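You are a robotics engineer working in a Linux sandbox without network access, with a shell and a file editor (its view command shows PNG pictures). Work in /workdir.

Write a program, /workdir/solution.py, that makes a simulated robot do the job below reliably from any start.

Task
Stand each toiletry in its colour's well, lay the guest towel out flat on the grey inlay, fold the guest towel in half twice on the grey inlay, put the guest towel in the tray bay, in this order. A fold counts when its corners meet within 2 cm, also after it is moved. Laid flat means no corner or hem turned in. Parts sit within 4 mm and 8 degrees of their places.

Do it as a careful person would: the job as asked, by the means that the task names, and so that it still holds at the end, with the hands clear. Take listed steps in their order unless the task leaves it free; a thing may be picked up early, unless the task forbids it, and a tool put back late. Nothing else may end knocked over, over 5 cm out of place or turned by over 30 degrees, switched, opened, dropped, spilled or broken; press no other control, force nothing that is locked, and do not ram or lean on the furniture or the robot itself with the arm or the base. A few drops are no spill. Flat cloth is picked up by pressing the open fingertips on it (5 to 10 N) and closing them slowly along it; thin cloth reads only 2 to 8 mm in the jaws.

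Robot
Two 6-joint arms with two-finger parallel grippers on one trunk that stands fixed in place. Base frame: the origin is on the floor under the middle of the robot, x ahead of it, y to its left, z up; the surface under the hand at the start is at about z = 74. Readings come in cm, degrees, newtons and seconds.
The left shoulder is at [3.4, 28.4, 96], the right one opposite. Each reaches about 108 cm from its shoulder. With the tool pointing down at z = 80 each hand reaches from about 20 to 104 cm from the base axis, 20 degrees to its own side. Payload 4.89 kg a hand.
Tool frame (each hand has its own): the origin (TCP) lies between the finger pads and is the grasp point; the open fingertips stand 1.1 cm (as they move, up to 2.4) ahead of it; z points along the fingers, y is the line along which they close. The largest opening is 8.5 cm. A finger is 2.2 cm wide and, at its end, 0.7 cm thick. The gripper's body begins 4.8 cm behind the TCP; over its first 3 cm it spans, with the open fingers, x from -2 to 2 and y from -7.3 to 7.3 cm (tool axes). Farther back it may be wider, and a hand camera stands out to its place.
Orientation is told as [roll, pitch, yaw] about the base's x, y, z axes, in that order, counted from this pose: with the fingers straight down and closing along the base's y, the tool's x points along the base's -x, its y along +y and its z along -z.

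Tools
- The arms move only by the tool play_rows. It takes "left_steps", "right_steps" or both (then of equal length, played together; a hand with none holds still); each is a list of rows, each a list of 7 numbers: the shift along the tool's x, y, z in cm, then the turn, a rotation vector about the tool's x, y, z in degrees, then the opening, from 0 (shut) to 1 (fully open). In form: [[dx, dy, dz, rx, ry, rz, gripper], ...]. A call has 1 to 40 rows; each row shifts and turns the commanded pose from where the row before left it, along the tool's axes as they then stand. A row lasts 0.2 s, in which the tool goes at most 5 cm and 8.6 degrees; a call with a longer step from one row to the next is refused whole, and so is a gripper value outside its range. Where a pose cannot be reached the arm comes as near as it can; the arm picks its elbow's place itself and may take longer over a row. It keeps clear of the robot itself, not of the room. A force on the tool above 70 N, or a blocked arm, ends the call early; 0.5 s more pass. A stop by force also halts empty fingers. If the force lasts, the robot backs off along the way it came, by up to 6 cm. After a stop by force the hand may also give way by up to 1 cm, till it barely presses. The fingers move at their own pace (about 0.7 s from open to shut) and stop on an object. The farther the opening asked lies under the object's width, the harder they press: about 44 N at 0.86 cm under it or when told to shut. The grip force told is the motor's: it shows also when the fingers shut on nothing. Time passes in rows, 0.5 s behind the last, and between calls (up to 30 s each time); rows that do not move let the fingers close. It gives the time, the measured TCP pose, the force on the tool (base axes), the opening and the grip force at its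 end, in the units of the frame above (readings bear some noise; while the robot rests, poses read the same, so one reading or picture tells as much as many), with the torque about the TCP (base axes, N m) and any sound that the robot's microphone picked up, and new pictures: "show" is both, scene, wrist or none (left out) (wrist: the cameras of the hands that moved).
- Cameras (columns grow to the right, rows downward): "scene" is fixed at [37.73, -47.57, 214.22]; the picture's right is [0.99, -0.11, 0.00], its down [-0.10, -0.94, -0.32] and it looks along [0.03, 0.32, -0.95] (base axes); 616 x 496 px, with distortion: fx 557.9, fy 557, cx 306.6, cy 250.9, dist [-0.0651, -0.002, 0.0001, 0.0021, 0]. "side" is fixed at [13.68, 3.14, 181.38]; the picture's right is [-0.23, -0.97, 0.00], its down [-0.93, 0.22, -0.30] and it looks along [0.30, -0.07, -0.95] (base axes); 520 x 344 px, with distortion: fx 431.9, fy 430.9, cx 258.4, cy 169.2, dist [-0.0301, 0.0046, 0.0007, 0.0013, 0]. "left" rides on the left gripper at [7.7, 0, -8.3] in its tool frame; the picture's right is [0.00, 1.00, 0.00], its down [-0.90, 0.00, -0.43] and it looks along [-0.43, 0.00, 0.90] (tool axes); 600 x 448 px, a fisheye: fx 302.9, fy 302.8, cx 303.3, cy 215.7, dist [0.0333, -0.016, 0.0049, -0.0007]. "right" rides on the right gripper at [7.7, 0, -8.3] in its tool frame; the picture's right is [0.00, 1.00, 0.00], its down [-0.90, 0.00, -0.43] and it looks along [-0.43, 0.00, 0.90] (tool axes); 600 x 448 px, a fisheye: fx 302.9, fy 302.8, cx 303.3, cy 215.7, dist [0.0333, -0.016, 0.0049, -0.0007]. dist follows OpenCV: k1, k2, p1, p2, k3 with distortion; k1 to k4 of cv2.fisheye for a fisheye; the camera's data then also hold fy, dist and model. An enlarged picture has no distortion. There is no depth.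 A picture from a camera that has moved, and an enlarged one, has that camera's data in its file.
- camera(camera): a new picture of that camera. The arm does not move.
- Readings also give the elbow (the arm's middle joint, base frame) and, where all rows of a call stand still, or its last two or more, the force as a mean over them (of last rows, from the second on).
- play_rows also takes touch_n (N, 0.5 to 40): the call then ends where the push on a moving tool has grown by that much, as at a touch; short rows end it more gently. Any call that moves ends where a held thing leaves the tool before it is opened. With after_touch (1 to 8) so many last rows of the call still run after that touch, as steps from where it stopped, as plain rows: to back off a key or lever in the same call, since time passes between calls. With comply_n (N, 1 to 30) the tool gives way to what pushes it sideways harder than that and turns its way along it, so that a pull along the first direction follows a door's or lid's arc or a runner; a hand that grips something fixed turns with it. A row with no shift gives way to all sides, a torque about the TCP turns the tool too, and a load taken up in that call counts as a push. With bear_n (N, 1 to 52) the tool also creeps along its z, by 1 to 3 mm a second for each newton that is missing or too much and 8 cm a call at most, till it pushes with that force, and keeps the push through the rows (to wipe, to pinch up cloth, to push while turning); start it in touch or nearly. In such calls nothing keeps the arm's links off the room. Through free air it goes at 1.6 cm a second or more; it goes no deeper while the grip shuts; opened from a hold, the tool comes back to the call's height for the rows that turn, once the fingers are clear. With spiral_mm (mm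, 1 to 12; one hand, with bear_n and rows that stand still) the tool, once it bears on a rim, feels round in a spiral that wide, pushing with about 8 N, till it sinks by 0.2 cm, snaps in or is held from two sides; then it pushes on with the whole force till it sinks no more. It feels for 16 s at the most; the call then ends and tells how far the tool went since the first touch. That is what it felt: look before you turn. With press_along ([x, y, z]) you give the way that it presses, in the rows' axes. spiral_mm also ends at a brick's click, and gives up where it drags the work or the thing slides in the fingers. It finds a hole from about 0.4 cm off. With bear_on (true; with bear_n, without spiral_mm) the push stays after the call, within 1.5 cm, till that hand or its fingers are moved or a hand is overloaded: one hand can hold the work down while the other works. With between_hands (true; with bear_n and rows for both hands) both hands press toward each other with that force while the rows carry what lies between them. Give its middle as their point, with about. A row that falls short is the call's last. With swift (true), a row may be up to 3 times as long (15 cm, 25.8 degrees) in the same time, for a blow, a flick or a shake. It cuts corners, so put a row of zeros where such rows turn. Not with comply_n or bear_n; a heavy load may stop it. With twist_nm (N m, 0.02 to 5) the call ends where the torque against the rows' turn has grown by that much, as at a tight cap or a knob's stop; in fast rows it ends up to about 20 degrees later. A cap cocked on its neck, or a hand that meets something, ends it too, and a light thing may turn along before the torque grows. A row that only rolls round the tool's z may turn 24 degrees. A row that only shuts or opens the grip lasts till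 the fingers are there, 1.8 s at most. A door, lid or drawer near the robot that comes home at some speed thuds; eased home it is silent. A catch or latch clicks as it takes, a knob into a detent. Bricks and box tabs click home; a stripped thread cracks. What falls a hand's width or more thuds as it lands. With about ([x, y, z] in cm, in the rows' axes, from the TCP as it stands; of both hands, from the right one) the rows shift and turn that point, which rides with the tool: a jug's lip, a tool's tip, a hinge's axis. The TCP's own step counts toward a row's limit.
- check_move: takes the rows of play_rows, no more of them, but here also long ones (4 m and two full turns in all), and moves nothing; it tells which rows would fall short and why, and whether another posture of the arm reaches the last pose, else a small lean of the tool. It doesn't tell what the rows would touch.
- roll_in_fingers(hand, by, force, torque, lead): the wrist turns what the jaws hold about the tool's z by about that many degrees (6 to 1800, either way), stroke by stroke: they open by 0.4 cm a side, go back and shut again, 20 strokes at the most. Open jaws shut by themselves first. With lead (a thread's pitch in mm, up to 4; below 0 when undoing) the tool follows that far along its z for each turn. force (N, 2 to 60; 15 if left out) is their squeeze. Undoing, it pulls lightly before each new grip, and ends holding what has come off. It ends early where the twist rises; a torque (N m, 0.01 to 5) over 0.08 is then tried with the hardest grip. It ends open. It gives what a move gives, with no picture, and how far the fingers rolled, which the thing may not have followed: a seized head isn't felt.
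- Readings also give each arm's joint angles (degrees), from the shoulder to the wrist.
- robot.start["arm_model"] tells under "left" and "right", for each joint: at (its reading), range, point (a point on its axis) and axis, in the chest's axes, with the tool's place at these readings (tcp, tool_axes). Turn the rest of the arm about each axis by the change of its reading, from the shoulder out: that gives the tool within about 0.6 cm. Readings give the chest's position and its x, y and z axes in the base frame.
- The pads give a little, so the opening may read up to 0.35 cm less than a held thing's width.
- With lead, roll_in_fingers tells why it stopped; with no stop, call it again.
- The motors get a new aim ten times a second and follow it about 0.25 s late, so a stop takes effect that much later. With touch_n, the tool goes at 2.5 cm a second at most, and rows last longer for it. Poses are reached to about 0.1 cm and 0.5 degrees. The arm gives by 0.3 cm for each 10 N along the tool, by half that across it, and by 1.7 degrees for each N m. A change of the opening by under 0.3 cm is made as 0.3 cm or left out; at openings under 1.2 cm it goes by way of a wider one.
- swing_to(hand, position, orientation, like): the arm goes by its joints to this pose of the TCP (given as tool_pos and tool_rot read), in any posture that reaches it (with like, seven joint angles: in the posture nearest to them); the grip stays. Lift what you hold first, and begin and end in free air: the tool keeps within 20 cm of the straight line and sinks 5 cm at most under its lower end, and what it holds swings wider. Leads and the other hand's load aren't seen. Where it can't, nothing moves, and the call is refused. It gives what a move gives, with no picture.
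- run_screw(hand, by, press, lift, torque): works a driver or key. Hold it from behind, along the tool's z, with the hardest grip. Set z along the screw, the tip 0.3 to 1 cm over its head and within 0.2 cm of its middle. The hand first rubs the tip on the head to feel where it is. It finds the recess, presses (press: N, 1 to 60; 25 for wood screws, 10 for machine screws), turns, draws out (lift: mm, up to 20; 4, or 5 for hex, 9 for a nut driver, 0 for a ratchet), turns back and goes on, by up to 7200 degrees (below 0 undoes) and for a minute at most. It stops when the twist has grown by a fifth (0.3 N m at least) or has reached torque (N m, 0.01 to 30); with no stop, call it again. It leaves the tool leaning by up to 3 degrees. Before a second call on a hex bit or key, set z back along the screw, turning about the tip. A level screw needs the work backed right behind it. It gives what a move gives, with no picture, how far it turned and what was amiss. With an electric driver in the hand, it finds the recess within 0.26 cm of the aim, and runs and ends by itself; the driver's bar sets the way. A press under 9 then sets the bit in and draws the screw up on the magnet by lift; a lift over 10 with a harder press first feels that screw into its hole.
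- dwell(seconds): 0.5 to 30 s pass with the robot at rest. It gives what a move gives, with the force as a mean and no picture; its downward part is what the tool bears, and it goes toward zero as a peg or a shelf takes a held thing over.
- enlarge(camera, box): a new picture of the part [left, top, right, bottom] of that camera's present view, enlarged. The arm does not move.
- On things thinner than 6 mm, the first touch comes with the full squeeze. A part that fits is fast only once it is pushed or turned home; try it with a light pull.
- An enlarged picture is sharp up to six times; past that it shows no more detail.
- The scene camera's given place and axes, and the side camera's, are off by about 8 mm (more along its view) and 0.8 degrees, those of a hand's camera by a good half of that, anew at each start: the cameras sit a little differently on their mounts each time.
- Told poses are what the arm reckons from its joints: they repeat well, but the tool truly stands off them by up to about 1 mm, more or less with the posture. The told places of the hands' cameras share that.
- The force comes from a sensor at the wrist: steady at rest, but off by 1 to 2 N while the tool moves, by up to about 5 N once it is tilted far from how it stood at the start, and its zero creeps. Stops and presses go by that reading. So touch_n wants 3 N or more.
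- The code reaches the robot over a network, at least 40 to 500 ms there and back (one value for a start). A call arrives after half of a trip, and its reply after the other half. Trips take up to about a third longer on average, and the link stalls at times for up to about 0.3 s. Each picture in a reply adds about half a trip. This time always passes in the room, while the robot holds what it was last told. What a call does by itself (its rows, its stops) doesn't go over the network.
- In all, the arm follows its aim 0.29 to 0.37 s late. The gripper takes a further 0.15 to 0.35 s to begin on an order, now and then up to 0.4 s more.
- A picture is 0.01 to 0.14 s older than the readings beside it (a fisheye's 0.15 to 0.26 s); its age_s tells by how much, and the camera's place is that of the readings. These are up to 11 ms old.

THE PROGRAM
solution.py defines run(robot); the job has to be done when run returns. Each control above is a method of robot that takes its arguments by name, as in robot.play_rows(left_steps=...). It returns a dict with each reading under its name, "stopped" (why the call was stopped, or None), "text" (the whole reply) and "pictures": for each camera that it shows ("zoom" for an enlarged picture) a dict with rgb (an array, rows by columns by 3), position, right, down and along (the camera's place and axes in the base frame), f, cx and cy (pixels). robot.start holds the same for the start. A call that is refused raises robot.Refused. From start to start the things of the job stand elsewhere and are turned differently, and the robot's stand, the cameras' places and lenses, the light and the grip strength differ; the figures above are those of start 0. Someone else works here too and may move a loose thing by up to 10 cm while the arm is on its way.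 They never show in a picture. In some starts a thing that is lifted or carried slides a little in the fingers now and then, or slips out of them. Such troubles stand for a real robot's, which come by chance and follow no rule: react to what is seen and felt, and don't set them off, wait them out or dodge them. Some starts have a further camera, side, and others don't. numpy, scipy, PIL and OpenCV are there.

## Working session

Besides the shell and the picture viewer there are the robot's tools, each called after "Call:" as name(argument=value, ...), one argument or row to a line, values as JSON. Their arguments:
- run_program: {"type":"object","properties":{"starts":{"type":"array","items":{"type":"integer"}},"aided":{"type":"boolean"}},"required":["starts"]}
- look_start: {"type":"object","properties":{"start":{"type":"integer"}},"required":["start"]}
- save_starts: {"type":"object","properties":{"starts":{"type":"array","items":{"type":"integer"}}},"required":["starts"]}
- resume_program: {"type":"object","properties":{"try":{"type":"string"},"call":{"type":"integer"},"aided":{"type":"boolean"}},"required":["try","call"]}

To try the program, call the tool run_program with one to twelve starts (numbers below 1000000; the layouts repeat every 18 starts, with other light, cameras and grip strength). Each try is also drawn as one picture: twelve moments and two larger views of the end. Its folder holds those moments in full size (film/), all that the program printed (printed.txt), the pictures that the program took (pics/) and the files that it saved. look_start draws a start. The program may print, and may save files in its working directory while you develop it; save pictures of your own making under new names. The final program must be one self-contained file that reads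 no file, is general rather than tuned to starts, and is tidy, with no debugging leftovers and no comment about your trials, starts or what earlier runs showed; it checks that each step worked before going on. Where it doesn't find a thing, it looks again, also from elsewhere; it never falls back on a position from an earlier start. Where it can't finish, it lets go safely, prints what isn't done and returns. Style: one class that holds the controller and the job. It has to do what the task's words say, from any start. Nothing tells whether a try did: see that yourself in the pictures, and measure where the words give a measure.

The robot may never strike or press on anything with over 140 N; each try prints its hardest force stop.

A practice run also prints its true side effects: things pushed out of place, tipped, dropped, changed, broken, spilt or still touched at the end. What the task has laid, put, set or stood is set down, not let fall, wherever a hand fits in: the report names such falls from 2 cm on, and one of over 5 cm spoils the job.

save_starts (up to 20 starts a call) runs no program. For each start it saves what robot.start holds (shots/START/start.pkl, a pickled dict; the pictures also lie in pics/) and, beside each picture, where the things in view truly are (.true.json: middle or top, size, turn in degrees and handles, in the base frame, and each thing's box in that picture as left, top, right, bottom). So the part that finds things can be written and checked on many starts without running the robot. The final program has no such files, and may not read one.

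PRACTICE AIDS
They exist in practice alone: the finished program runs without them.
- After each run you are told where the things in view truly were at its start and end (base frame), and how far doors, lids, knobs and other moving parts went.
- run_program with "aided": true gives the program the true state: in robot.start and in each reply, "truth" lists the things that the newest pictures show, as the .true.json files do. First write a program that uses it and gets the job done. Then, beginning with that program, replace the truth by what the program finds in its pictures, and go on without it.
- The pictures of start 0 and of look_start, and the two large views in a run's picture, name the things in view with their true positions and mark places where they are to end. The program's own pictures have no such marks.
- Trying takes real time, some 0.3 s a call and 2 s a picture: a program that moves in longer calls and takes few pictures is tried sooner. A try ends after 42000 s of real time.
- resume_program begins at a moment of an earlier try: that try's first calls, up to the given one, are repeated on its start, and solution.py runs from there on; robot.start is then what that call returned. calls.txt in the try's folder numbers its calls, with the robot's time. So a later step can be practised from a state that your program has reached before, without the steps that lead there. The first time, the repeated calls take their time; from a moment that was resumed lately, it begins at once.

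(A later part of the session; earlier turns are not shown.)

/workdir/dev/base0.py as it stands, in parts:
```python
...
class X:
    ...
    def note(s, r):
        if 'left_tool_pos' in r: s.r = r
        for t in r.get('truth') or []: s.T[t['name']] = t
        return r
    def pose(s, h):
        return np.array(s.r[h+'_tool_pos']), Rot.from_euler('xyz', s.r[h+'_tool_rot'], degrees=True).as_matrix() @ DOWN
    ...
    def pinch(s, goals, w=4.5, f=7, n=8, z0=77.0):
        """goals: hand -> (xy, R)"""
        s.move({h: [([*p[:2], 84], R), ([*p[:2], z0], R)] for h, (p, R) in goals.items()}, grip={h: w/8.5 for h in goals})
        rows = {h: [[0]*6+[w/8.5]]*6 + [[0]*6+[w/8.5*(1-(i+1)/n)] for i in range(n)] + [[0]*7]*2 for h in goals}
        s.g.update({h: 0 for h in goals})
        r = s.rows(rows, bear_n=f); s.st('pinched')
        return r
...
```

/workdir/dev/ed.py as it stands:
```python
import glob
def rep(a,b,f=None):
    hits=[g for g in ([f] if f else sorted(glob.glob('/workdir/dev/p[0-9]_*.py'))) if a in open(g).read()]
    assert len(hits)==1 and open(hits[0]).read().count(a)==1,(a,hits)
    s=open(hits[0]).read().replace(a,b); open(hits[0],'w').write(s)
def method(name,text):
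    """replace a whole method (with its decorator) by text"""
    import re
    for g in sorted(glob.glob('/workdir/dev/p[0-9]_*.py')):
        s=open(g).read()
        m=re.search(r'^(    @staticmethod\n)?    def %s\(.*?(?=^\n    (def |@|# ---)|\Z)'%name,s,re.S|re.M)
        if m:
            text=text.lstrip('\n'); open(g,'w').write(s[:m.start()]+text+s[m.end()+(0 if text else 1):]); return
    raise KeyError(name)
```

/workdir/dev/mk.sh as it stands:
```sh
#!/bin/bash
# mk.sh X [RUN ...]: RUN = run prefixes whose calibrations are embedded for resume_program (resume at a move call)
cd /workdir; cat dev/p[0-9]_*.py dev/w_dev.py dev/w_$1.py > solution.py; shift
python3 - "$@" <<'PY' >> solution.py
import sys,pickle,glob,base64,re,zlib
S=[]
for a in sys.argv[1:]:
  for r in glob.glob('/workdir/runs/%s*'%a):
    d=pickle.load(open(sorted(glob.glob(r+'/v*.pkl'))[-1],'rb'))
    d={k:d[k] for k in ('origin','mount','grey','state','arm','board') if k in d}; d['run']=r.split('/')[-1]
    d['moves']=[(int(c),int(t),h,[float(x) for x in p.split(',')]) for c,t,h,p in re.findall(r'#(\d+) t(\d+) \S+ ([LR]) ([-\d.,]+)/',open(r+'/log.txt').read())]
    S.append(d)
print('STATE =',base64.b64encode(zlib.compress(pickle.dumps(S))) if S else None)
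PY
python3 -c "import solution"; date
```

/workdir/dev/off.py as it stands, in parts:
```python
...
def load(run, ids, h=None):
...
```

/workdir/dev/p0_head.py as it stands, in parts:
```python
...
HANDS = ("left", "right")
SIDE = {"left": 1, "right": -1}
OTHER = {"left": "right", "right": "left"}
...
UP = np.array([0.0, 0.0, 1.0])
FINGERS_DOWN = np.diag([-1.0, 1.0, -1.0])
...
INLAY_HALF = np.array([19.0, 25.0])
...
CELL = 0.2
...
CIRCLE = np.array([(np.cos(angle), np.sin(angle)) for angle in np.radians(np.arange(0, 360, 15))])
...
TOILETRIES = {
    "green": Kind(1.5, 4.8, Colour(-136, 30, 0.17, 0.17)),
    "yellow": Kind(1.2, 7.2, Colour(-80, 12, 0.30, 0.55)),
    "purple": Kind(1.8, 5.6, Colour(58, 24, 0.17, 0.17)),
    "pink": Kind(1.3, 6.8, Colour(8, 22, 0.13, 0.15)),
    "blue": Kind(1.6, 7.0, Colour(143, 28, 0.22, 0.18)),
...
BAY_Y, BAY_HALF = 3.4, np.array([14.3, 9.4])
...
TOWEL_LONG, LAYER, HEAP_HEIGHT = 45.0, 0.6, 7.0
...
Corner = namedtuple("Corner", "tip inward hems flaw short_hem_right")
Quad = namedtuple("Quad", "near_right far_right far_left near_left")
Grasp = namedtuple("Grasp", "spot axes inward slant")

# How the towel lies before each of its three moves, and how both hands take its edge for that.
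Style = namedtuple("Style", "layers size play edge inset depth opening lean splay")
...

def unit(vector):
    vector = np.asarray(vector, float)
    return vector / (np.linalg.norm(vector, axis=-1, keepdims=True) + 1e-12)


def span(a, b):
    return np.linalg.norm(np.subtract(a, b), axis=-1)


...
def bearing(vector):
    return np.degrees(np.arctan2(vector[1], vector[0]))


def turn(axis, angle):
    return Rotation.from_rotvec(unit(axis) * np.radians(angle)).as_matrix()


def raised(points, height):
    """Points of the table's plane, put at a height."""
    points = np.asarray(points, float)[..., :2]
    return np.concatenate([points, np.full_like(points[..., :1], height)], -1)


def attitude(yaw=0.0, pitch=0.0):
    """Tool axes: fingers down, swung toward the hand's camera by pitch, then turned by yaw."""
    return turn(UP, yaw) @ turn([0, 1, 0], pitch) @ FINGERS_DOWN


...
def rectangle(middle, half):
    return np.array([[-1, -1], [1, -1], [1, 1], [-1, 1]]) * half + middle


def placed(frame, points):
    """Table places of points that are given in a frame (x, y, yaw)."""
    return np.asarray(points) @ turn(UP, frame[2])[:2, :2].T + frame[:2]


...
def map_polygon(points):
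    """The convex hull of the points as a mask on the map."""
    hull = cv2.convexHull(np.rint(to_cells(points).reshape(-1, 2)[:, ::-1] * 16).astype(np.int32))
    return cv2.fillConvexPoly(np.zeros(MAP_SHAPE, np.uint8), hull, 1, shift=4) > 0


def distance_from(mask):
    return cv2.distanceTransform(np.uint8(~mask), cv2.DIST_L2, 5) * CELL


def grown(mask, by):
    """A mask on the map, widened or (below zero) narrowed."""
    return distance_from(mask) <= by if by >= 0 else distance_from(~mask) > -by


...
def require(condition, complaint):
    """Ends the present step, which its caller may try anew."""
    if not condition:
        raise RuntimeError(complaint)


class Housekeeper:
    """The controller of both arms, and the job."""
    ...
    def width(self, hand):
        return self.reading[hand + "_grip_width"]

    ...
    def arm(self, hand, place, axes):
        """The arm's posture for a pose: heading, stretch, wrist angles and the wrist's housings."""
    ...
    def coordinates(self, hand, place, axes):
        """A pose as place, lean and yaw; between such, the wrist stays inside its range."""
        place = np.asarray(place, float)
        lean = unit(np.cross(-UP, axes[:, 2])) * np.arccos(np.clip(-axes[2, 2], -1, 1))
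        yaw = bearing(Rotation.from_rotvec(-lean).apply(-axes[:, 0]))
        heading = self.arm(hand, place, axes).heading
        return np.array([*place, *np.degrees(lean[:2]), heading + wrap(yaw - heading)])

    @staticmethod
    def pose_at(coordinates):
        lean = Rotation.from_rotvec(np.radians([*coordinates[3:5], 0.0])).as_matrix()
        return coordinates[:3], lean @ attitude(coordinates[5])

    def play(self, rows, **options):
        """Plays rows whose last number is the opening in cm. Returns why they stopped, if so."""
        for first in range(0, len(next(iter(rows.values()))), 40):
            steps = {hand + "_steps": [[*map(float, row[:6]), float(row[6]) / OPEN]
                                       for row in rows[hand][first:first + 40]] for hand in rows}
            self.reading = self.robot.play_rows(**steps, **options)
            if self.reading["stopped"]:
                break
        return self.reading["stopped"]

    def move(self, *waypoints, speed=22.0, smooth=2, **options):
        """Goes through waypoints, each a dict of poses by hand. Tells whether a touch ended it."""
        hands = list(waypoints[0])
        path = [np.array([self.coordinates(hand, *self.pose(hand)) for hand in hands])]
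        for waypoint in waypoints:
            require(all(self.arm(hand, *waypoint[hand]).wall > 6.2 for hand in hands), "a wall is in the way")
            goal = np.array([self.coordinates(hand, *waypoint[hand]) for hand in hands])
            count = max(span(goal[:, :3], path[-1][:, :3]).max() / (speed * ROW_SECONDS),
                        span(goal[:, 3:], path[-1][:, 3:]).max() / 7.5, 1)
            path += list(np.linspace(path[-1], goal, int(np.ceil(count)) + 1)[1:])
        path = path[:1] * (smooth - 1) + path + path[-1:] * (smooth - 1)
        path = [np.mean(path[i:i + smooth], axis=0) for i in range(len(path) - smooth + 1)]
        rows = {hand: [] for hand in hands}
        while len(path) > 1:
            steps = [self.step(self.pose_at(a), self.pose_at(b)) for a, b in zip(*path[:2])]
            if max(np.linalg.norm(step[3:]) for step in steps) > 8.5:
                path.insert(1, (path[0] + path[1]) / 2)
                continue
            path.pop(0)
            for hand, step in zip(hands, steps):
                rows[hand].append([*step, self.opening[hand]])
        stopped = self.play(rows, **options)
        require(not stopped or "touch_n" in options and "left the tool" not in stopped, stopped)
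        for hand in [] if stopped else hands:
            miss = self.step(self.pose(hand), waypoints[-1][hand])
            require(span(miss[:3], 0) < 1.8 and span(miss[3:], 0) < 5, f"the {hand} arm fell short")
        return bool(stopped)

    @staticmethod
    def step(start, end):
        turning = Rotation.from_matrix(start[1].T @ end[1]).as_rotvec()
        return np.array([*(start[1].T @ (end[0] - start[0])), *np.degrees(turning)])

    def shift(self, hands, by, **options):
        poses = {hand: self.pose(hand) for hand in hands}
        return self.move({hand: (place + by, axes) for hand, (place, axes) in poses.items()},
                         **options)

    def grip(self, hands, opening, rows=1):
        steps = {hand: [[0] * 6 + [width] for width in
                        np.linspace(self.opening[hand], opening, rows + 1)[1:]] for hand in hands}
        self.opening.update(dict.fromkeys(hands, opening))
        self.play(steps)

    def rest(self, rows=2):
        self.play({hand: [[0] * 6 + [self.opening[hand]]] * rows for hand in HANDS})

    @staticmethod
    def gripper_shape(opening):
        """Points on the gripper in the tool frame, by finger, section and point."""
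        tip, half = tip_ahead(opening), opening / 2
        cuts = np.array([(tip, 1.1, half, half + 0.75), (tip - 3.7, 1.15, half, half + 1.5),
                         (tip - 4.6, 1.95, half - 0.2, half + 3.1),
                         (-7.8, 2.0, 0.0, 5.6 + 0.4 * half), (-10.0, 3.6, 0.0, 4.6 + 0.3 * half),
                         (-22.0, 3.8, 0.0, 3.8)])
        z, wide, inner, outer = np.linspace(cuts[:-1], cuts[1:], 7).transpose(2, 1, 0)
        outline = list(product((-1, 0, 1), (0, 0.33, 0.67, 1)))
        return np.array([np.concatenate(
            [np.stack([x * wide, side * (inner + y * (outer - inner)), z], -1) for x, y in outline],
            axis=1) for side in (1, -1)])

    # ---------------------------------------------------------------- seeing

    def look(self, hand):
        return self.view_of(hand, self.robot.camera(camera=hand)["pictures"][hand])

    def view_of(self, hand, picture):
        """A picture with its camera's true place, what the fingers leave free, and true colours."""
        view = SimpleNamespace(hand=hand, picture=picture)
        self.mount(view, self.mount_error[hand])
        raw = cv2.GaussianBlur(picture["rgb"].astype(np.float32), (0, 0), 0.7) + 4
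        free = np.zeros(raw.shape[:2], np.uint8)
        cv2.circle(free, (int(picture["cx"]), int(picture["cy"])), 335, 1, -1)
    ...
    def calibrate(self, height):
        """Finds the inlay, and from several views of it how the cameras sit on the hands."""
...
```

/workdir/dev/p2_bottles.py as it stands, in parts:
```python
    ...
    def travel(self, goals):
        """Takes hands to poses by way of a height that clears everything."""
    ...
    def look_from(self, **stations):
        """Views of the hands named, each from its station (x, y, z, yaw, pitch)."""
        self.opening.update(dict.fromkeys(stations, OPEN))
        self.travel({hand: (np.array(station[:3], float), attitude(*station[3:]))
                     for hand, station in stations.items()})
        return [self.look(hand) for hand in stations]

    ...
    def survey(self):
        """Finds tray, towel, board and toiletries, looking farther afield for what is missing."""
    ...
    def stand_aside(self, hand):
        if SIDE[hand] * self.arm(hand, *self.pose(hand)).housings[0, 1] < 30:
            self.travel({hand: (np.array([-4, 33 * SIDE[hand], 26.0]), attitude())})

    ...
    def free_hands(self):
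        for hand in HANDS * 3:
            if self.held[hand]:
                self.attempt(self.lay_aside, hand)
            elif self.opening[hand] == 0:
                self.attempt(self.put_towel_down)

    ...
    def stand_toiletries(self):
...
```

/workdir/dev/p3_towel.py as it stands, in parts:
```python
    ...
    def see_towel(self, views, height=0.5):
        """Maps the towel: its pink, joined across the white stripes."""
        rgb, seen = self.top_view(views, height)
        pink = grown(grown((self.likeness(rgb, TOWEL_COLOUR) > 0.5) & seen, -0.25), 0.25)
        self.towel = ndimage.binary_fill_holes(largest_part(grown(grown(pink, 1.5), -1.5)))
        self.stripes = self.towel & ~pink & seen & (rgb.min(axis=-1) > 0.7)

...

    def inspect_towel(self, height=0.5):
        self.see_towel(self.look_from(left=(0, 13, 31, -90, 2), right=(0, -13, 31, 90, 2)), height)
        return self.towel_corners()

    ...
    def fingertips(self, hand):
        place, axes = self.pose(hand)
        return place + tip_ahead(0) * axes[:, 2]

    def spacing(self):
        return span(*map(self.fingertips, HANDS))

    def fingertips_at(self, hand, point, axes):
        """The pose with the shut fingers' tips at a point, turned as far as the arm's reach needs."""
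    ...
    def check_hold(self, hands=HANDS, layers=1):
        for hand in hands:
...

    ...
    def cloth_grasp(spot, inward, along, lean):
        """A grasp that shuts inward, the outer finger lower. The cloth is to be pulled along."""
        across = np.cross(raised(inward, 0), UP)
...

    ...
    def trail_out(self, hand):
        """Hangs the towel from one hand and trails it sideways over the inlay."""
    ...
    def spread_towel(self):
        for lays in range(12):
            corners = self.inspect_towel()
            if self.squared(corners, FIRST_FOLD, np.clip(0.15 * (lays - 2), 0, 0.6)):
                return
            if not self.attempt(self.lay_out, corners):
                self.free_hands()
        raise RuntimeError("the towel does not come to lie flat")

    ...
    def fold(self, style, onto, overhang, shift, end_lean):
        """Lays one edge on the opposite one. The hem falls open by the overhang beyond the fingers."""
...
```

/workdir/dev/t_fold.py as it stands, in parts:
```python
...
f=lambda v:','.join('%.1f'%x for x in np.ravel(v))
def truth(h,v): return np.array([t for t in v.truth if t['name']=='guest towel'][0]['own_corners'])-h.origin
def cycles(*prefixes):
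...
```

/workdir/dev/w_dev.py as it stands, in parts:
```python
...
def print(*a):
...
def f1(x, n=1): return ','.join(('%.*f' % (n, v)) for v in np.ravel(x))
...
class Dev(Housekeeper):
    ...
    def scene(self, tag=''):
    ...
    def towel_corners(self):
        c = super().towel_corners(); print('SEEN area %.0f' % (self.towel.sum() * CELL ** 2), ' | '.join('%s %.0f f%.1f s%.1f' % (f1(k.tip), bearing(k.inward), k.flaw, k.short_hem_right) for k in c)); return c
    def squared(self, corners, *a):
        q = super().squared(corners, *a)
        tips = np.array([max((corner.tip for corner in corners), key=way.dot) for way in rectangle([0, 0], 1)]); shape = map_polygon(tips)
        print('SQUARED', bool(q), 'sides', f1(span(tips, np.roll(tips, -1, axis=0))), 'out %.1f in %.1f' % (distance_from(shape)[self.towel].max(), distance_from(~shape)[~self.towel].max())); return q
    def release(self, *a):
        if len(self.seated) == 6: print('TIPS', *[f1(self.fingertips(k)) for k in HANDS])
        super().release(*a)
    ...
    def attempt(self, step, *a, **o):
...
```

```bash
cd /workdir/dev; cp p3_towel.py old/p3_ctx5.py; cp p0_head.py old/p0_ctx5.py; python3 - <<'EOF'
from ed import *
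s=open('p0_head.py').read(); a=s.index('# How the towel lies before each'); b=s.index('\n\ndef unit')
s=s[:a]+'''# The rectangles that the towel makes, and how both hands take and lay its edge for each fold.
Lie = namedtuple("Lie", "layers size play")
FLAT, HALVED, QUARTERED = Lie(1, (29.3, 44.6), 1.2), Lie(2, (30.0, 21.5), 1.6), Lie(4, (14.9, 22.2), 1.6)
Fold = namedtuple("Fold", "lie edge onto inset depth opening lean overhang end_lean")
FIRST_FOLD = Fold(FLAT, [NEAR_RIGHT, FAR_RIGHT], [NEAR_LEFT, FAR_LEFT], 1.3, 2.8, 3.9, 8, 2.85, 0)
SECOND_FOLD = Fold(HALVED, [FAR_LEFT, FAR_RIGHT], [NEAR_LEFT, NEAR_RIGHT], 1.8, -3.2, 4.6, -10, -3.3, 25)
CREASE_DEPTH, CREASE_OPENING, CREASE_LEAN = 3.5, 5.0, 25
'''+s[b:]
s=s.replace('Quad = namedtuple("Quad", "near_right far_right far_left near_left")','NEAR_RIGHT, FAR_RIGHT, FAR_LEFT, NEAR_LEFT = range(4)')
open('p0_head.py','w').write(s)
method('inspect_towel','''
    def inspect_towel(self, lie):
        """Maps the towel from above each of the places where its corners should be."""
        views = []
        for x in (-14, lie.size[0] - 20):
            views += self.look_from(left=(x, 23, 24, -90, 18), right=(x, 21 - lie.size[1], 24, 90, 18))
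        self.see_towel(views, 0.5 * lie.layers)
''')
method('squared','''
    def squared(self, lie, slack=0.0):
        """The four corners, if the towel lies on the inlay as the rectangle it should be, else None."""
        outline, ways, play = self.outline(), rectangle([0, 0], 1), lie.play + slack
        quad = outline[np.argmax(outline @ ways.T, axis=0)] + 0.16 * ways
        shape = map_polygon(quad)
        ragged = self.towel & ~grown(shape, play) | grown(shape, -play) & ~self.towel
        misfit = np.abs(span(quad, np.roll(quad, -1, axis=0)) - np.tile(lie.size, 2)).max()
        turned_in = lie is FLAT and sum(corner.flaw < play for corner in self.towel_corners()) < 4
        if ragged.any() or turned_in or misfit > play or (np.abs(quad) > INLAY_HALF + slack).any():
            return None
        return quad

    def stripe_ends(self, start, end):
        """For both corners of a short hem, where its stripe ends: along the hem, and inside it."""
        along = unit(end - start)
        inward = np.array([along[1], -along[0]])
        inward *= np.sign((self.map_points[self.towel].mean(axis=0) - start) @ inward)
        ends = []
        for corner, way in ((start, along), (end, -along)):
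            points = (self.map_points[self.stripes] - corner) @ np.c_[way, inward]
            points = points[(points[:, 0] < 4) & (np.abs(points[:, 1]) < 7)]
            require(len(points) * CELL ** 2 > 1, "a corner of the towel does not show its stripe")
            ends.append([np.percentile(points[:, 0], 2), np.median(points[:, 1])])
        return np.array(ends)
''')
rep('''            corners = self.inspect_towel()
            if self.squared(corners, FIRST_FOLD, np.clip(0.15 * (lays - 2), 0, 0.6)):
                return
            if not self.attempt(self.lay_out, corners):''','''            self.inspect_towel(FLAT)
            quad = self.squared(FLAT, np.clip(0.15 * (lays - 2), 0, 0.6))
            if quad is not None:
                return quad
            if not self.attempt(self.lay_out, self.towel_corners()):''')
s=open('p3_towel.py').read(); a=s.index('    @staticmethod\n    def edge(start')
s=s[:a]+'''    @staticmethod
    def edge(start, end):
        """The frame of an edge: its start and its heading."""
        return np.array([*start, bearing(end - start)])

    @staticmethod
    def edge_grasps(edge, inset, length, depth, lean):
        """Both hands' grasps at an edge, the left one near its start. Depth and lean count leftward."""
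        tilt = turn(UP, edge[2]) @ turn([1, 0, 0], lean)
        return {hand: Grasp(placed(edge, [along, depth]), tilt @ FINGERS_DOWN, depth * tilt[:2, 1], 0)
                for hand, along in zip(HANDS, (inset, inset + length))}

    def measure_towel(self, lie, slack=0.0):
        self.inspect_towel(lie)
        quad = self.squared(lie, slack)
        require(quad is not None, "the towel does not lie square on the inlay")
        return quad

    def take_edge(self, fold, quad):
        """Pinches up the edge that is to be folded over. Returns where the corners lay last."""
        for more_lean in (0, 4, 7):
            start, end = quad[fold.edge]
            grasps = self.edge_grasps(self.edge(start, end), fold.inset, span(start, end) - 2 * fold.inset,
                                      fold.depth, fold.lean + np.sign(fold.lean) * more_lean)
            if self.attempt(self.pinch, grasps, fold.opening, fold.lie.layers):
                return quad
            self.release(HANDS, fold.opening)
            quad = self.measure_towel(fold.lie, 0.6)
        raise RuntimeError("the towel's edge cannot be pinched up")

    def fold_over(self, fold, quad, shift, opening=2.5, stroke=5):
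        """Lays the held edge on the opposite one. Its hem falls open beyond the fingers."""
        source, target = self.edge(*quad[fold.edge]), self.edge(*quad[fold.onto])
        target[:2] = placed(target, [shift, 0])
        way, low = span(source[:2], target[:2]) - 2 * abs(fold.depth), LAYER + fold.lie.layers
        waypoints = []
        for share, height in ((0.1, 0.1 * way + 0.8), (0.45, 0.42 * way + 1), (0.6, 0.42 * way + 1),
                              (0.97, low + 2.5), (1, low)):
            grasps = self.edge_grasps(source + share * (target - source), fold.inset, self.spacing(),
                                      fold.depth - share * (fold.depth + fold.overhang),
                                      fold.lean + share * (fold.end_lean - fold.lean))
            waypoints.append({hand: self.fingertips_at(hand, raised(grasp.spot, height), grasp.axes)
                              for hand, grasp in grasps.items()})
        self.move(*waypoints, speed=12, smooth=3)
        self.check_hold()
        self.release(HANDS, opening, stroke * unit(target[:2] - source[:2]))

    def crease_grasp(self, frame, lean):
        ahead, left = turn(UP, frame[2])[:2, :2].T
        return self.cloth_grasp(frame[:2], -ahead, left, lean)

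    def take_crease(self, quad):
        """Pinches up the middle of the folded towel's crease. Returns that place and its heading."""
        for more_lean in (0, 4, -4):
            frame = self.edge(quad[[FAR_LEFT, FAR_RIGHT]].mean(axis=0), quad[FAR_RIGHT]) + [0, 0, 90]
            frame[:2] = placed(frame, [-CREASE_DEPTH, 0])
            self.stand_aside("left")
            grasp = self.crease_grasp(frame, CREASE_LEAN + more_lean)
            if self.attempt(self.pinch, {"right": grasp}, CREASE_OPENING, QUARTERED.layers):
                return frame
            self.release(["right"], CREASE_OPENING)
            quad = self.measure_towel(QUARTERED, 0.6)
        raise RuntimeError("the towel's crease cannot be pinched up")

    def stow(self, quad, lean=-8, high=8.0):
        """Tows the folded towel by its crease, round a bend and over the tray's rim into the bay."""
        def stage(place, heading, height, lean):
            grasp = self.crease_grasp(np.array([*place, heading]), lean)
            return {"right": self.fingertips_at("right", raised(place, height), grasp.axes)}

        start = self.take_crease(quad)
        bend = [stage(placed(start, 11 * (way[::-1] - [0, 1])), start[2] - bearing(way), 4,
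                      max(CREASE_LEAN - bearing(way), lean)) for way in CIRCLE[1:8]]
        crossing = [stage(placed(self.tray, [0, BAY_Y + y]), self.tray[2] - 90, height, lean)
                    for y, height, lean in ((18, high, lean), (11, high, lean), (5, 4.5, lean), (-2, 3.2, lean), (-4.3, 2.6, 5))]
        self.move(*bend, crossing[0], speed=10, smooth=3)
        self.check_hold(["right"], layers=3)
        self.move(*crossing[1:], speed=7, smooth=3)
        self.release(["right"])
'''
open('p3_towel.py','w').write(s)
s=open('w_dev.py').read(); a=s.index('    def squared'); b=s.index('    def release')
s=s[:a]+'''    def squared(self, *a):
        q = super().squared(*a); O = self.outline(); W = rectangle([0, 0], 1)
        tips = O[np.argmax(O @ W.T, axis=0)] + .16 * W; shape = map_polygon(tips)
        print('SQUARED', q is not None, 'sides', f1(span(tips, np.roll(tips, -1, axis=0))), 'out %.1f in %.1f' % (distance_from(shape)[self.towel].max(), distance_from(~shape)[~self.towel].max())); return q
'''+s[b:]
open('w_dev.py','w').write(s)
EOF
cat > t_f3.py <<'EOF'
from t_fold import *
for r,c in cycles('035','038'):
    h,vs=load(r,c['flat']); h.see_towel(vs,.5); q=h.squared(FLAT); ok=q is not None; q=h.squared(FLAT,3); R=h.stripe_ends(*q[[0,1]]); L=h.stripe_ends(*q[[3,2]])
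    h,vs=load(r,c['two']); B=truth(h,vs[0]); b=np.argmin(B[:,2]); o=[b,b^1,(3-b)^1,3-b]; h.see_towel(vs,2); q2=h.squared(QUARTERED); E2=h.stripe_ends(q[3],q[3]+unit(q[2]-q[3])*14)
    h,vs=load(r,c['one']); A=truth(h,vs[0])[o]; h.see_towel(vs,1); q1=h.squared(HALVED); E=h.stripe_ends(*q[[3,2]])
    print(r[-2:],ok,q1 is not None,q2 is not None,'R',f(R),'L',f(L),'miss',f(R[:,1].mean()-E[:,1]+.2),'true',f([A[1,1]-A[0,1],A[2,1]-A[3,1]]),'x',f([E[0,0],A[1,0]-A[0,0]]),'| c4',f([E2[0,0],L[:,1].mean()-E2[0,1]]),'true',f((B[o[3]]-B[b])[:2]))
for r in (18,21,23,19):
  h,_=load('/workdir/runs/035_start%d'%r,[30]); print(h.origin.round(),[(round(A.wall),round(A.stretch)) for hand,x,y,yaw in (('left',-14,23,-90),('left',10,23,-90),('right',-14,-23.6,90),('right',10,-23.6,90),('right',10,-.5,90)) for A in [h.arm(hand,np.array([x,y,24.]),attitude(yaw,18))]])
EOF
python3 t_f3.py | sed 's/0\././g;s/True/T/g'
```

```text
18 T T T R .0,3.1,.4,3.0 L .0,1.9,.4,1.8 miss -.0,.3 true .2,.1 x -.5,-.5 | c4 -1.1,-.5 true -.2,-.2
19 T T T R .1,1.9,.3,1.8 L .2,2.9,.1,3.1 miss -1.0,.5 true -1.2,.3 x .1,-.5 | c4 .0,-.6 true -.4,-.4
20 T T T R .3,1.9,-.2,1.8 L .3,2.8,.4,2.7 miss .0,.6 true .1,.2 x .1,.1 | c4 -.7,-.0 true .3,.0
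21 T T T R .2,2.0,.4,1.9 L .1,2.9,.4,3.1 miss .9,.0 true .9,-.5 x .4,.2 | c4 .0,1.0 true .9,1.4
22 T T T R .2,3.1,.2,2.8 L .1,1.8,.2,2.0 miss .3,1.1 true .4,.8 x -.5,-.5 | c4 -.1,-1.5 true .6,-1.2
23 T False T R .3,1.8,.3,2.0 L -.3,3.1,.3,2.9 miss .2,2.1 true .1,1.9 x -.2,-.7 | c4 -.7,-2.4 true -.8,-2.6
24 T False T R .4,1.7,.4,1.7 L .2,3.0,.2,3.2 miss .7,2.0 true .7,2.1 x -.2,-.5 | c4 -.6,.7 true .5,-2.4
25 T T T R .1,1.8,.2,1.7 L .3,2.6,-.2,3.1 miss .8,-.7 true .8,-1.0 x .6,.2 | c4 -.2,1.1 true 1.0,1.3
26 T T T R .1,2.0,.3,1.5 L .0,3.0,.3,3.1 miss .1,.2 true .1,.3 x -.6,-.9 | c4 -.0,.4 true .5,.3
27 T T T R .4,1.9,.1,1.6 L -.2,3.0,.2,2.7 miss -.5,-.8 true -.4,-.4 x -.4,-.6 | c4 .0,-.6 true -.2,-.4
15 T T T R .2,2.0,-.2,2.1 L .1,2.9,.4,2.9 miss .3,1.1 true -.1,1.0 x -.7,-.2 | c4 .3,-1.0 true -.5,-1.1
15 T T T R .3,1.8,.1,1.8 L .2,3.0,.2,3.0 miss .6,-.7 true .0,-.7 x -.2,.1 | c4 -.6,.2 true -.1,.2
16 T T T R .3,1.7,.4,1.6 L .2,3.2,.2,3.3 miss .2,.4 true .4,.5 x -.4,-.9 | c4 -.6,-.4 true -.6,-.3
20 T T T R .2,1.8,.4,1.8 L .3,2.9,-.0,3.1 miss -.6,-1.0 true -.4,-1.1 x -.2,-.6 | c4 .7,-.2 true 1.2,.3
20 T T False R .4,1.9,.7,1.8 L .3,2.9,.1,2.9 miss -1.4,-.8 true -1.4,-.8 x -.7,-1.0 | c4 -.5,.0 true -.9,.6
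[56. -1. 74.] [(24, 42), (14, 60), (30, 41), (14, 59), (14, 71)]
[61.  4. 74.] [(25, 43), (14, 63), (29, 47), (14, 65), (14, 78)]
[56. -6. 74.] [(24, 45), (14, 63), (30, 39), (14, 58), (14, 68)]
[56. -1. 74.] [(24, 42), (14, 60), (30, 41), (14, 59), (14, 71)]
```

```bash
cd /workdir/dev; cat > w_e.py <<'EOF'
import json
MAXLAYS = 999
CYCLES, LIMIT, BOTTLES = 1, 10000, False
def true(h, D, tag):
    C = h.scene(tag)
    if C is None: C = np.array(h.T['guest towel']['own_corners']) - h.origin
    D[tag] = C.round(2).tolist(); D['n_' + tag] = h.n; return C
def pat(h, spots, layers):
    h.opening.update(dict.fromkeys(spots, 1.5))
    h.travel({k: h.fingertips_at(k, raised(p, LAYER * layers + 2.2), attitude(-45 * SIDE[k])) for k, p in spots.items()})
    h.play({k: [[0] * 6 + [1.5]] * 14 for k in spots}, bear_n=5)
    h.shift(spots, 6 * UP, speed=10)
def peel(h, D, quad, layers, corner):
    inward = unit(quad.mean(axis=0) - quad[corner]); hand = 'left' if quad[corner][1] > -10 else 'right'
    depth, opening, lean = D['peel'] = [(3.3, 3.9, -2), (5.5, 2.8, 0)][h.rng.integers(2)]
    h.stand_aside(OTHER[hand])
    try: h.pinch({hand: h.cloth_grasp(quad[corner] + depth * inward, inward, np.array([1., -SIDE[hand]]), lean)}, opening, layers)
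    except RuntimeError: pass
    D['peel_w'] = h.width(hand); h.check_hold([hand]); h.trail_out(hand); true(h, D, 'peeled'); D['peel_w2'] = h.width(hand)
    h.move({hand: ([-2, 14 * SIDE[hand], 20], h.pose(hand)[1])}, {hand: ([4, -2 * SIDE[hand], 6], h.pose(hand)[1])}, speed=12); h.release([hand])
def cycle(h, D):
    R = [(2.5, 5), (4, 2.5), (3, 0)]; pick = lambda n: int(h.rng.integers(n))
    D.update(r1=R[pick(3)], r2=R[pick(3)], lean=[0, -12][pick(2)], high=[8, 6][pick(2)], pats=[pick(2) or not BOTTLES for _ in range(3)], t0=h.reading['t'], lays0=h.lays)
    flat = h.spread_towel(); D['t1'] = h.reading['t']; D['lays'] = h.lays - D['lays0']; true(h, D, 'flat0')
    if D['pats'][0]:
        pat(h, {'left': flat[FAR_LEFT] + [-2, -1.8], 'right': flat[FAR_RIGHT] + [-2, 1.8]}, 1); flat = h.measure_towel(FLAT, 1)
    C = true(h, D, 'flat'); D['quad0'] = flat.round(2).tolist()
    o = D['order'] = [int(np.argmin(span(C[:, :2], flat[i]))) for i in (NEAR_LEFT, NEAR_RIGHT, FAR_RIGHT, FAR_LEFT)]
    right, left = (h.stripe_ends(*flat[e])[:, 1].mean() for e in (FIRST_FOLD.edge, FIRST_FOLD.onto))
    flat = h.take_edge(FIRST_FOLD, flat); D['w1'] = [h.width(k) for k in HANDS]; true(h, D, 'pinch1'); D['ptips1'] = [h.fingertips(k).round(2).tolist() for k in HANDS]
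    h.tag = (D, '1'); h.fold_over(FIRST_FOLD, flat, -0.9, *D['r1']); true(h, D, 'one0')
    if D['pats'][1]: pat(h, {'left': flat[NEAR_LEFT] + [1.3, -2], 'right': flat[FAR_LEFT] + [-3, -2]}, 2)
    half = h.measure_towel(HALVED, 2.5); C = true(h, D, 'one'); D['quad1'] = half.round(2).tolist(); h.next = (half, 2, NEAR_LEFT)
    misses = right + 0.2 - h.stripe_ends(*flat[FIRST_FOLD.onto])[:, 1]; D['misses'] = misses.round(2).tolist()
    if max(abs(C[o[1], 1] - C[o[0], 1]), abs(C[o[2], 1] - C[o[3], 1])) > 1.6: return
    half = h.take_edge(SECOND_FOLD, half); D['w2'] = [h.width(k) for k in HANDS]
    near, far = h.stripe_ends(*half[FIRST_FOLD.onto])[:, 1] + misses / 2; D['shift'] = near - far
    h.tag = (D, '2'); h.fold_over(SECOND_FOLD, half, near - far - 0.2, *D['r2']); true(h, D, 'two0')
    if D['pats'][2]: pat(h, {'left': half[NEAR_LEFT] + [2, -2]}, 4)
    quad = h.measure_towel(QUARTERED, 2.5); true(h, D, 'two'); D['quad2'] = quad.round(2).tolist(); h.next = (quad, 4, NEAR_LEFT)
    h.tag = (D, '3'); h.next = None; h.stow(quad, D['lean'], D['high']); C = true(h, D, 'bay')
    h.see_towel(h.look_from(right=(-9, -41, 24, 90, 18)) + h.look_from(right=(8, -36, 24, 90, 18)), 2.6); print('END')
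    O = h.outline(); h.next = (O[np.argmax(O @ rectangle([0, 0], 1).T, axis=0)], 4, FAR_LEFT)
def release(h, *a):
    if getattr(h, 'tag', None):
        (D, k), h.tag = h.tag, None; D['tips' + k] = [h.fingertips(j).round(2).tolist() for j in HANDS]; D['wend' + k] = [h.width(j) for j in HANDS]; true(h, D, 'held' + k)
    Housekeeper.release(h, *a)
Dev.release = release
def lay_out(h, c):
    h.lays += 1; assert time.time() - h.t0 < LIMIT + 600; Housekeeper.lay_out(h, c)
Dev.lay_out = lay_out
def main(h):
    h.rng = np.random.default_rng(int(abs(sum(h.robot.start['left_tool_pos'])) * 100))
    if not h.seated:
        h.calibrate(30)
        if BOTTLES: h.stand_toiletries()
        else: h.survey(); h.seated = set(TOILETRIES)
    for k in range(CYCLES):
        D = {}; h.next = None; h.relays = h.variety = 0
        h.attempt(cycle, h, D); h.tag = None; h.free_hands()
        last = time.time() - h.t0 > LIMIT
        if h.next and not last: h.attempt(peel, h, D, *h.next); h.free_hands()
        print('DATA', json.dumps(D))
        if last: break
EOF
./mk.sh e; sed -n '/def ground/,/^$/p' p1_find.py
```

```text
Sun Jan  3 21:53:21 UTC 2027
    def ground(self):
        """The height of the table, the board and the tray on the map."""
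        heights = np.float32(self.board * BOARD_TOP)
        if self.tray is not None:
            for y, half, height in ((0, TRAY_HALF, TRAY_TOP), (BAY_Y, BAY_HALF, TRAY_FLOOR)):
                heights[map_polygon(placed(self.tray, rectangle([0, y], half)))] = height
        return heights
```

Call:
run_program(
  starts=[15],
  aided=true,
)

```text
start 15: the program ran to its end; ended at 215 s after 100 calls; force stops 0; side effects: none; picture: runs/039_start15/film.png
truly, at the start (base frame, cm): bath oil flask middle [51.4, 32.5, 78.7], turned 138.0 degrees; mouthwash flask middle [80.4, 21.9, 75.6], turned 80.0 degrees; hand cream flask middle [58.1, 23.4, 78.3], turned 123.0 degrees; bath salts jar middle [68.0, 36.0, 75.8], turned 166.0 degrees; sun lotion flask middle [59.3, 32.5, 78.5], turned -13.0 degrees; lip balm pot middle [47.4, 27.6, 77.3], turned -84.0 degrees; guest towel middle [58.0, 0.7, 76.3], its own corners [[53.9, 0.1, 74.3], [67.1, -6.5, 74.3], [66.8, 4.1, 74.3], [42.0, 0.6, 74.3]], 27% lying open; grey inlay top [61.0, -6.0, 74.0], turned -90.0 degrees; tray bay top [60.0, -43.1, 74.6], turned -90.0 degrees; work board middle [61.4, 27.1, 74.4], turned -101.0 degrees; bath tray middle [60.0, -46.5, 75.1], turned -90.0 degrees; letter flap of flat 7 middle [71.2, -69.6, 104.0], turned to -0.0 degrees (shut 0.0, open 80.0); letter box door of flat 7 middle [71.2, -69.6, 100.7], turned to 0.0 degrees (shut 0.0, open 88.0); letter box door of flat 6 middle [44.2, -69.6, 113.2], turned to 0.0 degrees (shut 0.0, open 88.0)
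truly, at the end (base frame, cm): bath oil flask middle [51.4, 32.5, 78.7], turned 138.0 degrees; mouthwash flask middle [80.4, 21.9, 75.6], turned 80.0 degrees; hand cream flask middle [58.1, 23.4, 78.3], turned 123.0 degrees; bath salts jar middle [68.0, 36.0, 75.8], turned 166.0 degrees; sun lotion flask middle [59.3, 32.5, 78.5], turned -13.0 degrees; lip balm pot middle [47.4, 27.6, 77.3], turned -84.0 degrees; guest towel middle [58.9, 6.4, 74.6], its own corners [[74.3, 16.6, 74.4], [73.2, 16.9, 74.8], [44.5, 18.0, 75.1], [44.9, 17.4, 74.6]], 51% lying open; grey inlay top [61.0, -6.0, 74.0], turned -90.0 degrees; tray bay top [60.0, -43.1, 74.6], turned -90.0 degrees; work board middle [61.4, 27.1, 74.4], turned -101.0 degrees
truly, parts that move: letter flap of flat 7 turns from 0 (shut) to 80 (open) degrees: -0 at the start, -0 to -0 on the way, -0 at the end; letter box door of flat 7 turns from 0 (shut) to 88 (open) degrees: 0 at the start, 0 to 0 on the way, 0 at the end; letter box door of flat 6 turns from 0 (shut) to 88 (open) degrees: 0 at the start, 0 to 0 on the way, 0 at the end; letter box lock of flat 7 turns from 0 (shut) to 90 (open) degrees: 0 at the start, 0 to 0 on the way, 0 at the end; letter box door of flat 8 turns from 0 (shut) to 88 (open) degrees: 0 at the start, 0 to 0 on the way, 0 at the end
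None fails 1 real 606
```

```bash
cd /workdir/dev; python3 sm.py 039 | cut -c1-300; grep DATA ../runs/039*/log.txt | tr -d ' "' | grep -oE "(flat0|flat|one0|one|two0|two|bay|peeled):[^a-z]*|peel[^:]*:[^a-z]*|(r1|r2|lean|high|misses):[^a-z]*" | grep -v "^[a-z0]*:[0-9]*,$"
```

```text
039_start15 
  #26 V17 F 26.5,12.9,21.8,8.7 out 4.7 in 0.6 open 0.27 | unf:L.40 tak:R.32 tak:L.44 
  #77 V23 T 29.1,44.4,29.4,44.7 out 0.8 in 0.4 open 1.0 z1.3 mid -2.1,0.5 | 
  #87 V28 T 29.1,44.5,29.4,44.7 out 0.6 in 0.4 open 1.0 z1.3 mid -2.1,0.5 | tak:L.32R.44 [cycle: left arm fell short]
r1:[3,0],
r2:[3,0],
lean:-12,
flat0:[[13.23,22.63,0.7],[11.73,-21.57,1.3],[-17.07,-21.67,0.3],[-16.17,22.83,0.9]],
flat:[[13.23,22.63,0.6],[11.83,-21.57,1.3],[-17.07,-21.67,0.3],[-16.17,22.83,0.9]],
one0:[[13.33,22.53,0.4],[12.23,22.83,1.0],[-16.47,23.93,1.3],[-16.07,23.33,0.7]],
one0:32}
```

```bash
cd /workdir/dev; grep -E "^  #(78|79|80|81|9[5-9]|100) " ../runs/039_start15/log.txt | cut -c1-330
```

```text
  #78 S24 flat0
  #79 t163 travel L 11.2,20.8,5.2/0,0,-45 F0,-0,1 w1.44/0 R 10.0,-19.9,5.2/0,0,45 F-1,0,-0 w1.52/0 
  #80 t167  L 11.2,20.8,2.8/0,-0,-45 F-0,0,5 w1.44/0 R 10.0,-19.9,2.8/0,-0,45 F1,-1,6 w1.52/0 
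  #81 t168 shift L 11.2,20.9,8.7/0,-0,-45 F-0,-1,-0 w1.44/0 R 10.0,-20.0,8.5/0,0,45 F-0,0,-0 w1.52/0 
  #95 t203 fold_over>release L -16.0,20.2,10.8/0,0,-1 F-0,-0,0 w3.00/0 R 10.5,20.0,10.5/-0,1,-0 F-0,-0,-0 w3.04/0 
  #96 S32 one0
  #97 t207 travel L -14.9,20.9,5.8/0,-0,-45 F-0,-0,0 w1.52/0 R 10.2,20.7,5.9/0,-0,45 F0,0,0 w1.52/0 
  #98 t210  L -14.8,20.9,3.6/0,-0,-45 F-0,-0,1 w1.52/0 R 10.2,20.7,3.2/0,-0,45 F-1,-0,4 w1.52/0 
  #99 t212 shift L -14.9,20.9,9.6/0,-0,-45 F0,0,-0 w1.52/0 R 10.2,20.7,9.0/0,-0,45 F-0,0,-1 w1.52/0 
  #100 t215 inspect_towel>look_from>travel L -14.1,22.7,21.2/14,0,-81 F-0,-1,-0 w8.52/0 R -8.3,4.5,21.0/-13,-0,79 F0,0,-0 w8.52/0  right hand out of reach, approached as far as the arm can: row 9 (row 9: the arm would meet the other arm; short by 1.8 cm and 2.0 degrees)
```

```bash
cd /workdir/dev; python3 - <<'EOF'
from ed import *
method('inspect_towel','''
    def inspect_towel(self, lie):
        """Maps the towel from above each of the places where its corners should be."""
        views, (width, length) = [], lie.size
        for left, right in ((-14, width - 20), (width - 20, -14)):
            views += self.look_from(left=(left, 23, 24, -90, 18), right=(right, 19 - length, 24, 90, 18))
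        self.see_towel(views, 0.5 * lie.layers)
''')
s=open('w_e.py').read()
s=s.replace("pats=[pick(2) or not BOTTLES for _ in range(3)]","pats=[0, 0, pick(2) or not BOTTLES]")
open('w_e.py','w').write(s)
EOF
./mk.sh e 039; grep -n "" ../runs/039_start15/calls.txt | sed -n 82,87p
```

```text
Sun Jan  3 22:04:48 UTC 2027
82:82 171.6 s play_rows
83:83 171.8 s camera
84:84 172.2 s camera
85:85 175.4 s play_rows
86:86 175.6 s camera
87:87 176.0 s camera
```

Call:
resume_program(
  try="039_start15",
  call=85,
  aided=true,
)

```text
start 15: the program ran to its end; ended at 236 s after 35 calls; force stops 0; side effects: none; picture: runs/040_start15/film.png
truly, at the start (base frame, cm): bath oil flask middle [51.4, 32.5, 78.7], turned 138.0 degrees; mouthwash flask middle [80.4, 21.9, 75.6], turned 80.0 degrees; hand cream flask middle [58.1, 23.4, 78.3], turned 123.0 degrees; bath salts jar middle [68.0, 36.0, 75.8], turned 166.0 degrees; sun lotion flask middle [59.3, 32.5, 78.5], turned -13.0 degrees; lip balm pot middle [47.4, 27.6, 77.3], turned -84.0 degrees; guest towel middle [58.0, 0.7, 76.3], its own corners [[53.9, 0.1, 74.3], [67.1, -6.5, 74.3], [66.8, 4.1, 74.3], [42.0, 0.6, 74.3]], 27% lying open; grey inlay top [61.0, -6.0, 74.0], turned -90.0 degrees; tray bay top [60.0, -43.1, 74.6], turned -90.0 degrees; work board middle [61.4, 27.1, 74.4], turned -101.0 degrees; bath tray middle [60.0, -46.5, 75.1], turned -90.0 degrees; letter flap of flat 7 middle [71.2, -69.6, 104.0], turned to -0.0 degrees (shut 0.0, open 80.0); letter box door of flat 7 middle [71.2, -69.6, 100.7], turned to 0.0 degrees (shut 0.0, open 88.0); letter box door of flat 6 middle [44.2, -69.6, 113.2], turned to 0.0 degrees (shut 0.0, open 88.0)
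truly, at the end (base frame, cm): bath oil flask middle [51.4, 32.5, 78.7], turned 138.0 degrees; mouthwash flask middle [80.4, 21.9, 75.6], turned 80.0 degrees; hand cream flask middle [58.1, 23.4, 78.3], turned 123.0 degrees; bath salts jar middle [68.0, 36.0, 75.8], turned 166.0 degrees; sun lotion flask middle [59.3, 32.5, 78.5], turned -13.0 degrees; lip balm pot middle [47.4, 27.6, 77.3], turned -84.0 degrees; guest towel middle [58.9, -5.5, 74.3], its own corners [[74.2, 16.7, 74.6], [72.8, -27.5, 75.3], [43.9, -27.6, 74.3], [44.8, 16.9, 74.9]], 100% lying open; grey inlay top [61.0, -6.0, 74.0], turned -90.0 degrees; tray bay top [60.0, -43.1, 74.6], turned -90.0 degrees; work board middle [61.4, 27.1, 74.4], turned -101.0 degrees; bath tray middle [60.0, -46.5, 75.1], turned -90.0 degrees; letter box door of flat 6 middle [44.2, -69.6, 113.2], turned to 0.0 degrees (shut 0.0, open 88.0)
truly, parts that move: letter flap of flat 7 turns from 0 (shut) to 80 (open) degrees: -0 at the start, -0 to -0 on the way, -0 at the end; letter box door of flat 7 turns from 0 (shut) to 88 (open) degrees: 0 at the start, 0 to 0 on the way, 0 at the end; letter box door of flat 6 turns from 0 (shut) to 88 (open) degrees: 0 at the start, 0 to 0 on the way, 0 at the end
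None fails 4 real 517
```

```bash
cd /workdir/dev; python3 sm.py 040 | cut -c1-300; grep DATA ../runs/040*/log.txt | tr -d ' "' | grep -oE "(two0|two|bay|peeled):[^a-z]*|peel[^:]*:[^a-z]*|(r1|r2|lean|high|misses):[^a-z]*" | grep -v "^[a-z0]*:[0-9]*,$"
```

```text
040_start15 
  #91 V4 T 29.3,44.2,29.5,44.6 out 0.6 in 0.4 open 1.0 z1.3 mid -2.1,0.5 | [pinch: left arm fell short] 
  #102 V10 T 29.2,44.3,29.4,44.7 out 0.6 in 0.4 open 1.0 z1.3 mid -2.1,0.5 | [pinch: left arm fell short] 
  #111 V14 T 29.1,44.5,29.4,44.7 out 0.6 in 0.4 open 1.0 z1.3 mid -2.1,0.5 | [pinch: left arm fell short] 
  #120 V18 T 29.1,44.5,29.4,44.7 out 0.6 in 0.4 open 1.0 z1.3 mid -2.1,0.5 | [cycle: towel's edge cannot be pinched up]
r1:[3,0],
r2:[3,0],
lean:-12,
```

```bash
cd /workdir/dev; grep -E "^  #(86|89|9[2-7]) " ../runs/040_start15/log.txt | cut -c1-330
```

```text
  #86 t178 inspect_towel>look_from>travel L -14.0,23.2,24.0/18,-0,-90 F-0,-1,0 w8.52/0 R 9.3,-25.7,24.0/-18,-0,90 F0,0,0 w8.52/0 
  #89 t182 inspect_towel>look_from>travel L 9.3,23.0,24.1/18,-0,-90 F-0,-1,0 w8.52/0 R -14.0,-25.5,24.0/-18,0,90 F0,0,0 w8.52/0 
  #92 S5 flat0
  #93 S6 flat
  #94 t188 take_edge>pinch>travel L -9.9,-11.0,14.2/11,-0,-21 F-0,-1,1 w3.92/0 R 6.0,-22.0,12.4/3,0,18 F-0,0,0 w3.88/0  left hand out of reach, approached as far as the arm can: row 13 (row 13: the arm would meet the other arm; short by 2.3 cm and 4.0 degrees)
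  #95 t189 take_edge>release>grip L -9.8,-10.9,14.2/11,-0,-21 F-0,-1,0 w3.92/0 R 6.0,-21.9,12.4/3,0,18 F-0,0,-0 w3.88/0 
  #96 t191 take_edge>release L -9.8,-10.9,21.3/11,-0,-21 F0,-1,-1 w3.92/0 R 6.0,-21.9,19.4/3,0,18 F-0,0,-1 w3.88/0 
  #97 t196 inspect_towel>look_from>travel L -14.1,23.0,23.9/18,0,-90 F-0,-1,0 w8.48/0 R 9.2,-25.6,24.0/-18,0,90 F0,0,0 w8.52/0 
```

```bash
cd /workdir/dev; python3 - <<'EOF'
from ed import *
method('inspect_towel','''
    def inspect_towel(self, lie):
        """Maps the towel from above each of the places where its corners should be."""
        near, far = ({"left": (x, 23, 24, -90, 18), "right": (x, 19 - lie.size[1], 24, 90, 18)}
                     for x in (-14, lie.size[0] - 20))
        views = self.look_from(left=near["left"], right=far["right"])
        views += self.look_from(left=far["left"]) + self.look_from(**near)
        self.see_towel(views, 0.5 * lie.layers)
''')
EOF
./mk.sh e 039
```

```text
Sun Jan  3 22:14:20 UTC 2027
```

Call:
resume_program(
  try="039_start15",
  call=85,
  aided=true,
)

```text
start 15: the program ran to its end; ended at 337 s after 64 calls; force stops 0; side effects: none; picture: runs/041_start15/film.png
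truly, at the start (base frame, cm): bath oil flask middle [51.4, 32.5, 78.7], turned 138.0 degrees; mouthwash flask middle [80.4, 21.9, 75.6], turned 80.0 degrees; hand cream flask middle [58.1, 23.4, 78.3], turned 123.0 degrees; bath salts jar middle [68.0, 36.0, 75.8], turned 166.0 degrees; sun lotion flask middle [59.3, 32.5, 78.5], turned -13.0 degrees; lip balm pot middle [47.4, 27.6, 77.3], turned -84.0 degrees; guest towel middle [58.0, 0.7, 76.3], its own corners [[53.9, 0.1, 74.3], [67.1, -6.5, 74.3], [66.8, 4.1, 74.3], [42.0, 0.6, 74.3]], 27% lying open; grey inlay top [61.0, -6.0, 74.0], turned -90.0 degrees; tray bay top [60.0, -43.1, 74.6], turned -90.0 degrees; work board middle [61.4, 27.1, 74.4], turned -101.0 degrees; bath tray middle [60.0, -46.5, 75.1], turned -90.0 degrees; letter flap of flat 7 middle [71.2, -69.6, 104.0], turned to -0.0 degrees (shut 0.0, open 80.0); letter box door of flat 7 middle [71.2, -69.6, 100.7], turned to 0.0 degrees (shut 0.0, open 88.0); letter box door of flat 6 middle [44.2, -69.6, 113.2], turned to 0.0 degrees (shut 0.0, open 88.0)
truly, at the end (base frame, cm): bath oil flask middle [51.4, 32.5, 78.7], turned 138.0 degrees; mouthwash flask middle [80.4, 21.9, 75.6], turned 80.0 degrees; hand cream flask middle [58.1, 23.4, 78.3], turned 123.0 degrees; bath salts jar middle [68.0, 36.0, 75.8], turned 166.0 degrees; sun lotion flask middle [59.3, 32.5, 78.5], turned -13.0 degrees; lip balm pot middle [47.4, 27.6, 77.3], turned -84.0 degrees; guest towel middle [62.3, -18.9, 75.7], its own corners [[68.9, -18.5, 78.2], [68.2, -30.1, 74.3], [66.1, -34.0, 77.4], [69.2, -25.0, 78.5]], 32% lying open; grey inlay top [61.0, -6.0, 74.0], turned -90.0 degrees; tray bay top [60.0, -43.1, 74.6], turned -90.0 degrees; work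 board middle [61.4, 27.1, 74.4], turned -101.0 degrees
truly, parts that move: letter flap of flat 7 turns from 0 (shut) to 80 (open) degrees: -0 at the start, -0 to -0 on the way, -0 at the end; letter box door of flat 7 turns from 0 (shut) to 88 (open) degrees: 0 at the start, 0 to 0 on the way, 0 at the end; letter box door of flat 6 turns from 0 (shut) to 88 (open) degrees: 0 at the start, 0 to 0 on the way, 0 at the end; letter box door of flat 8 turns from 0 (shut) to 88 (open) degrees: 0 at the start, 0 to 0 on the way, 0 at the end
None fails 1 real 476
```

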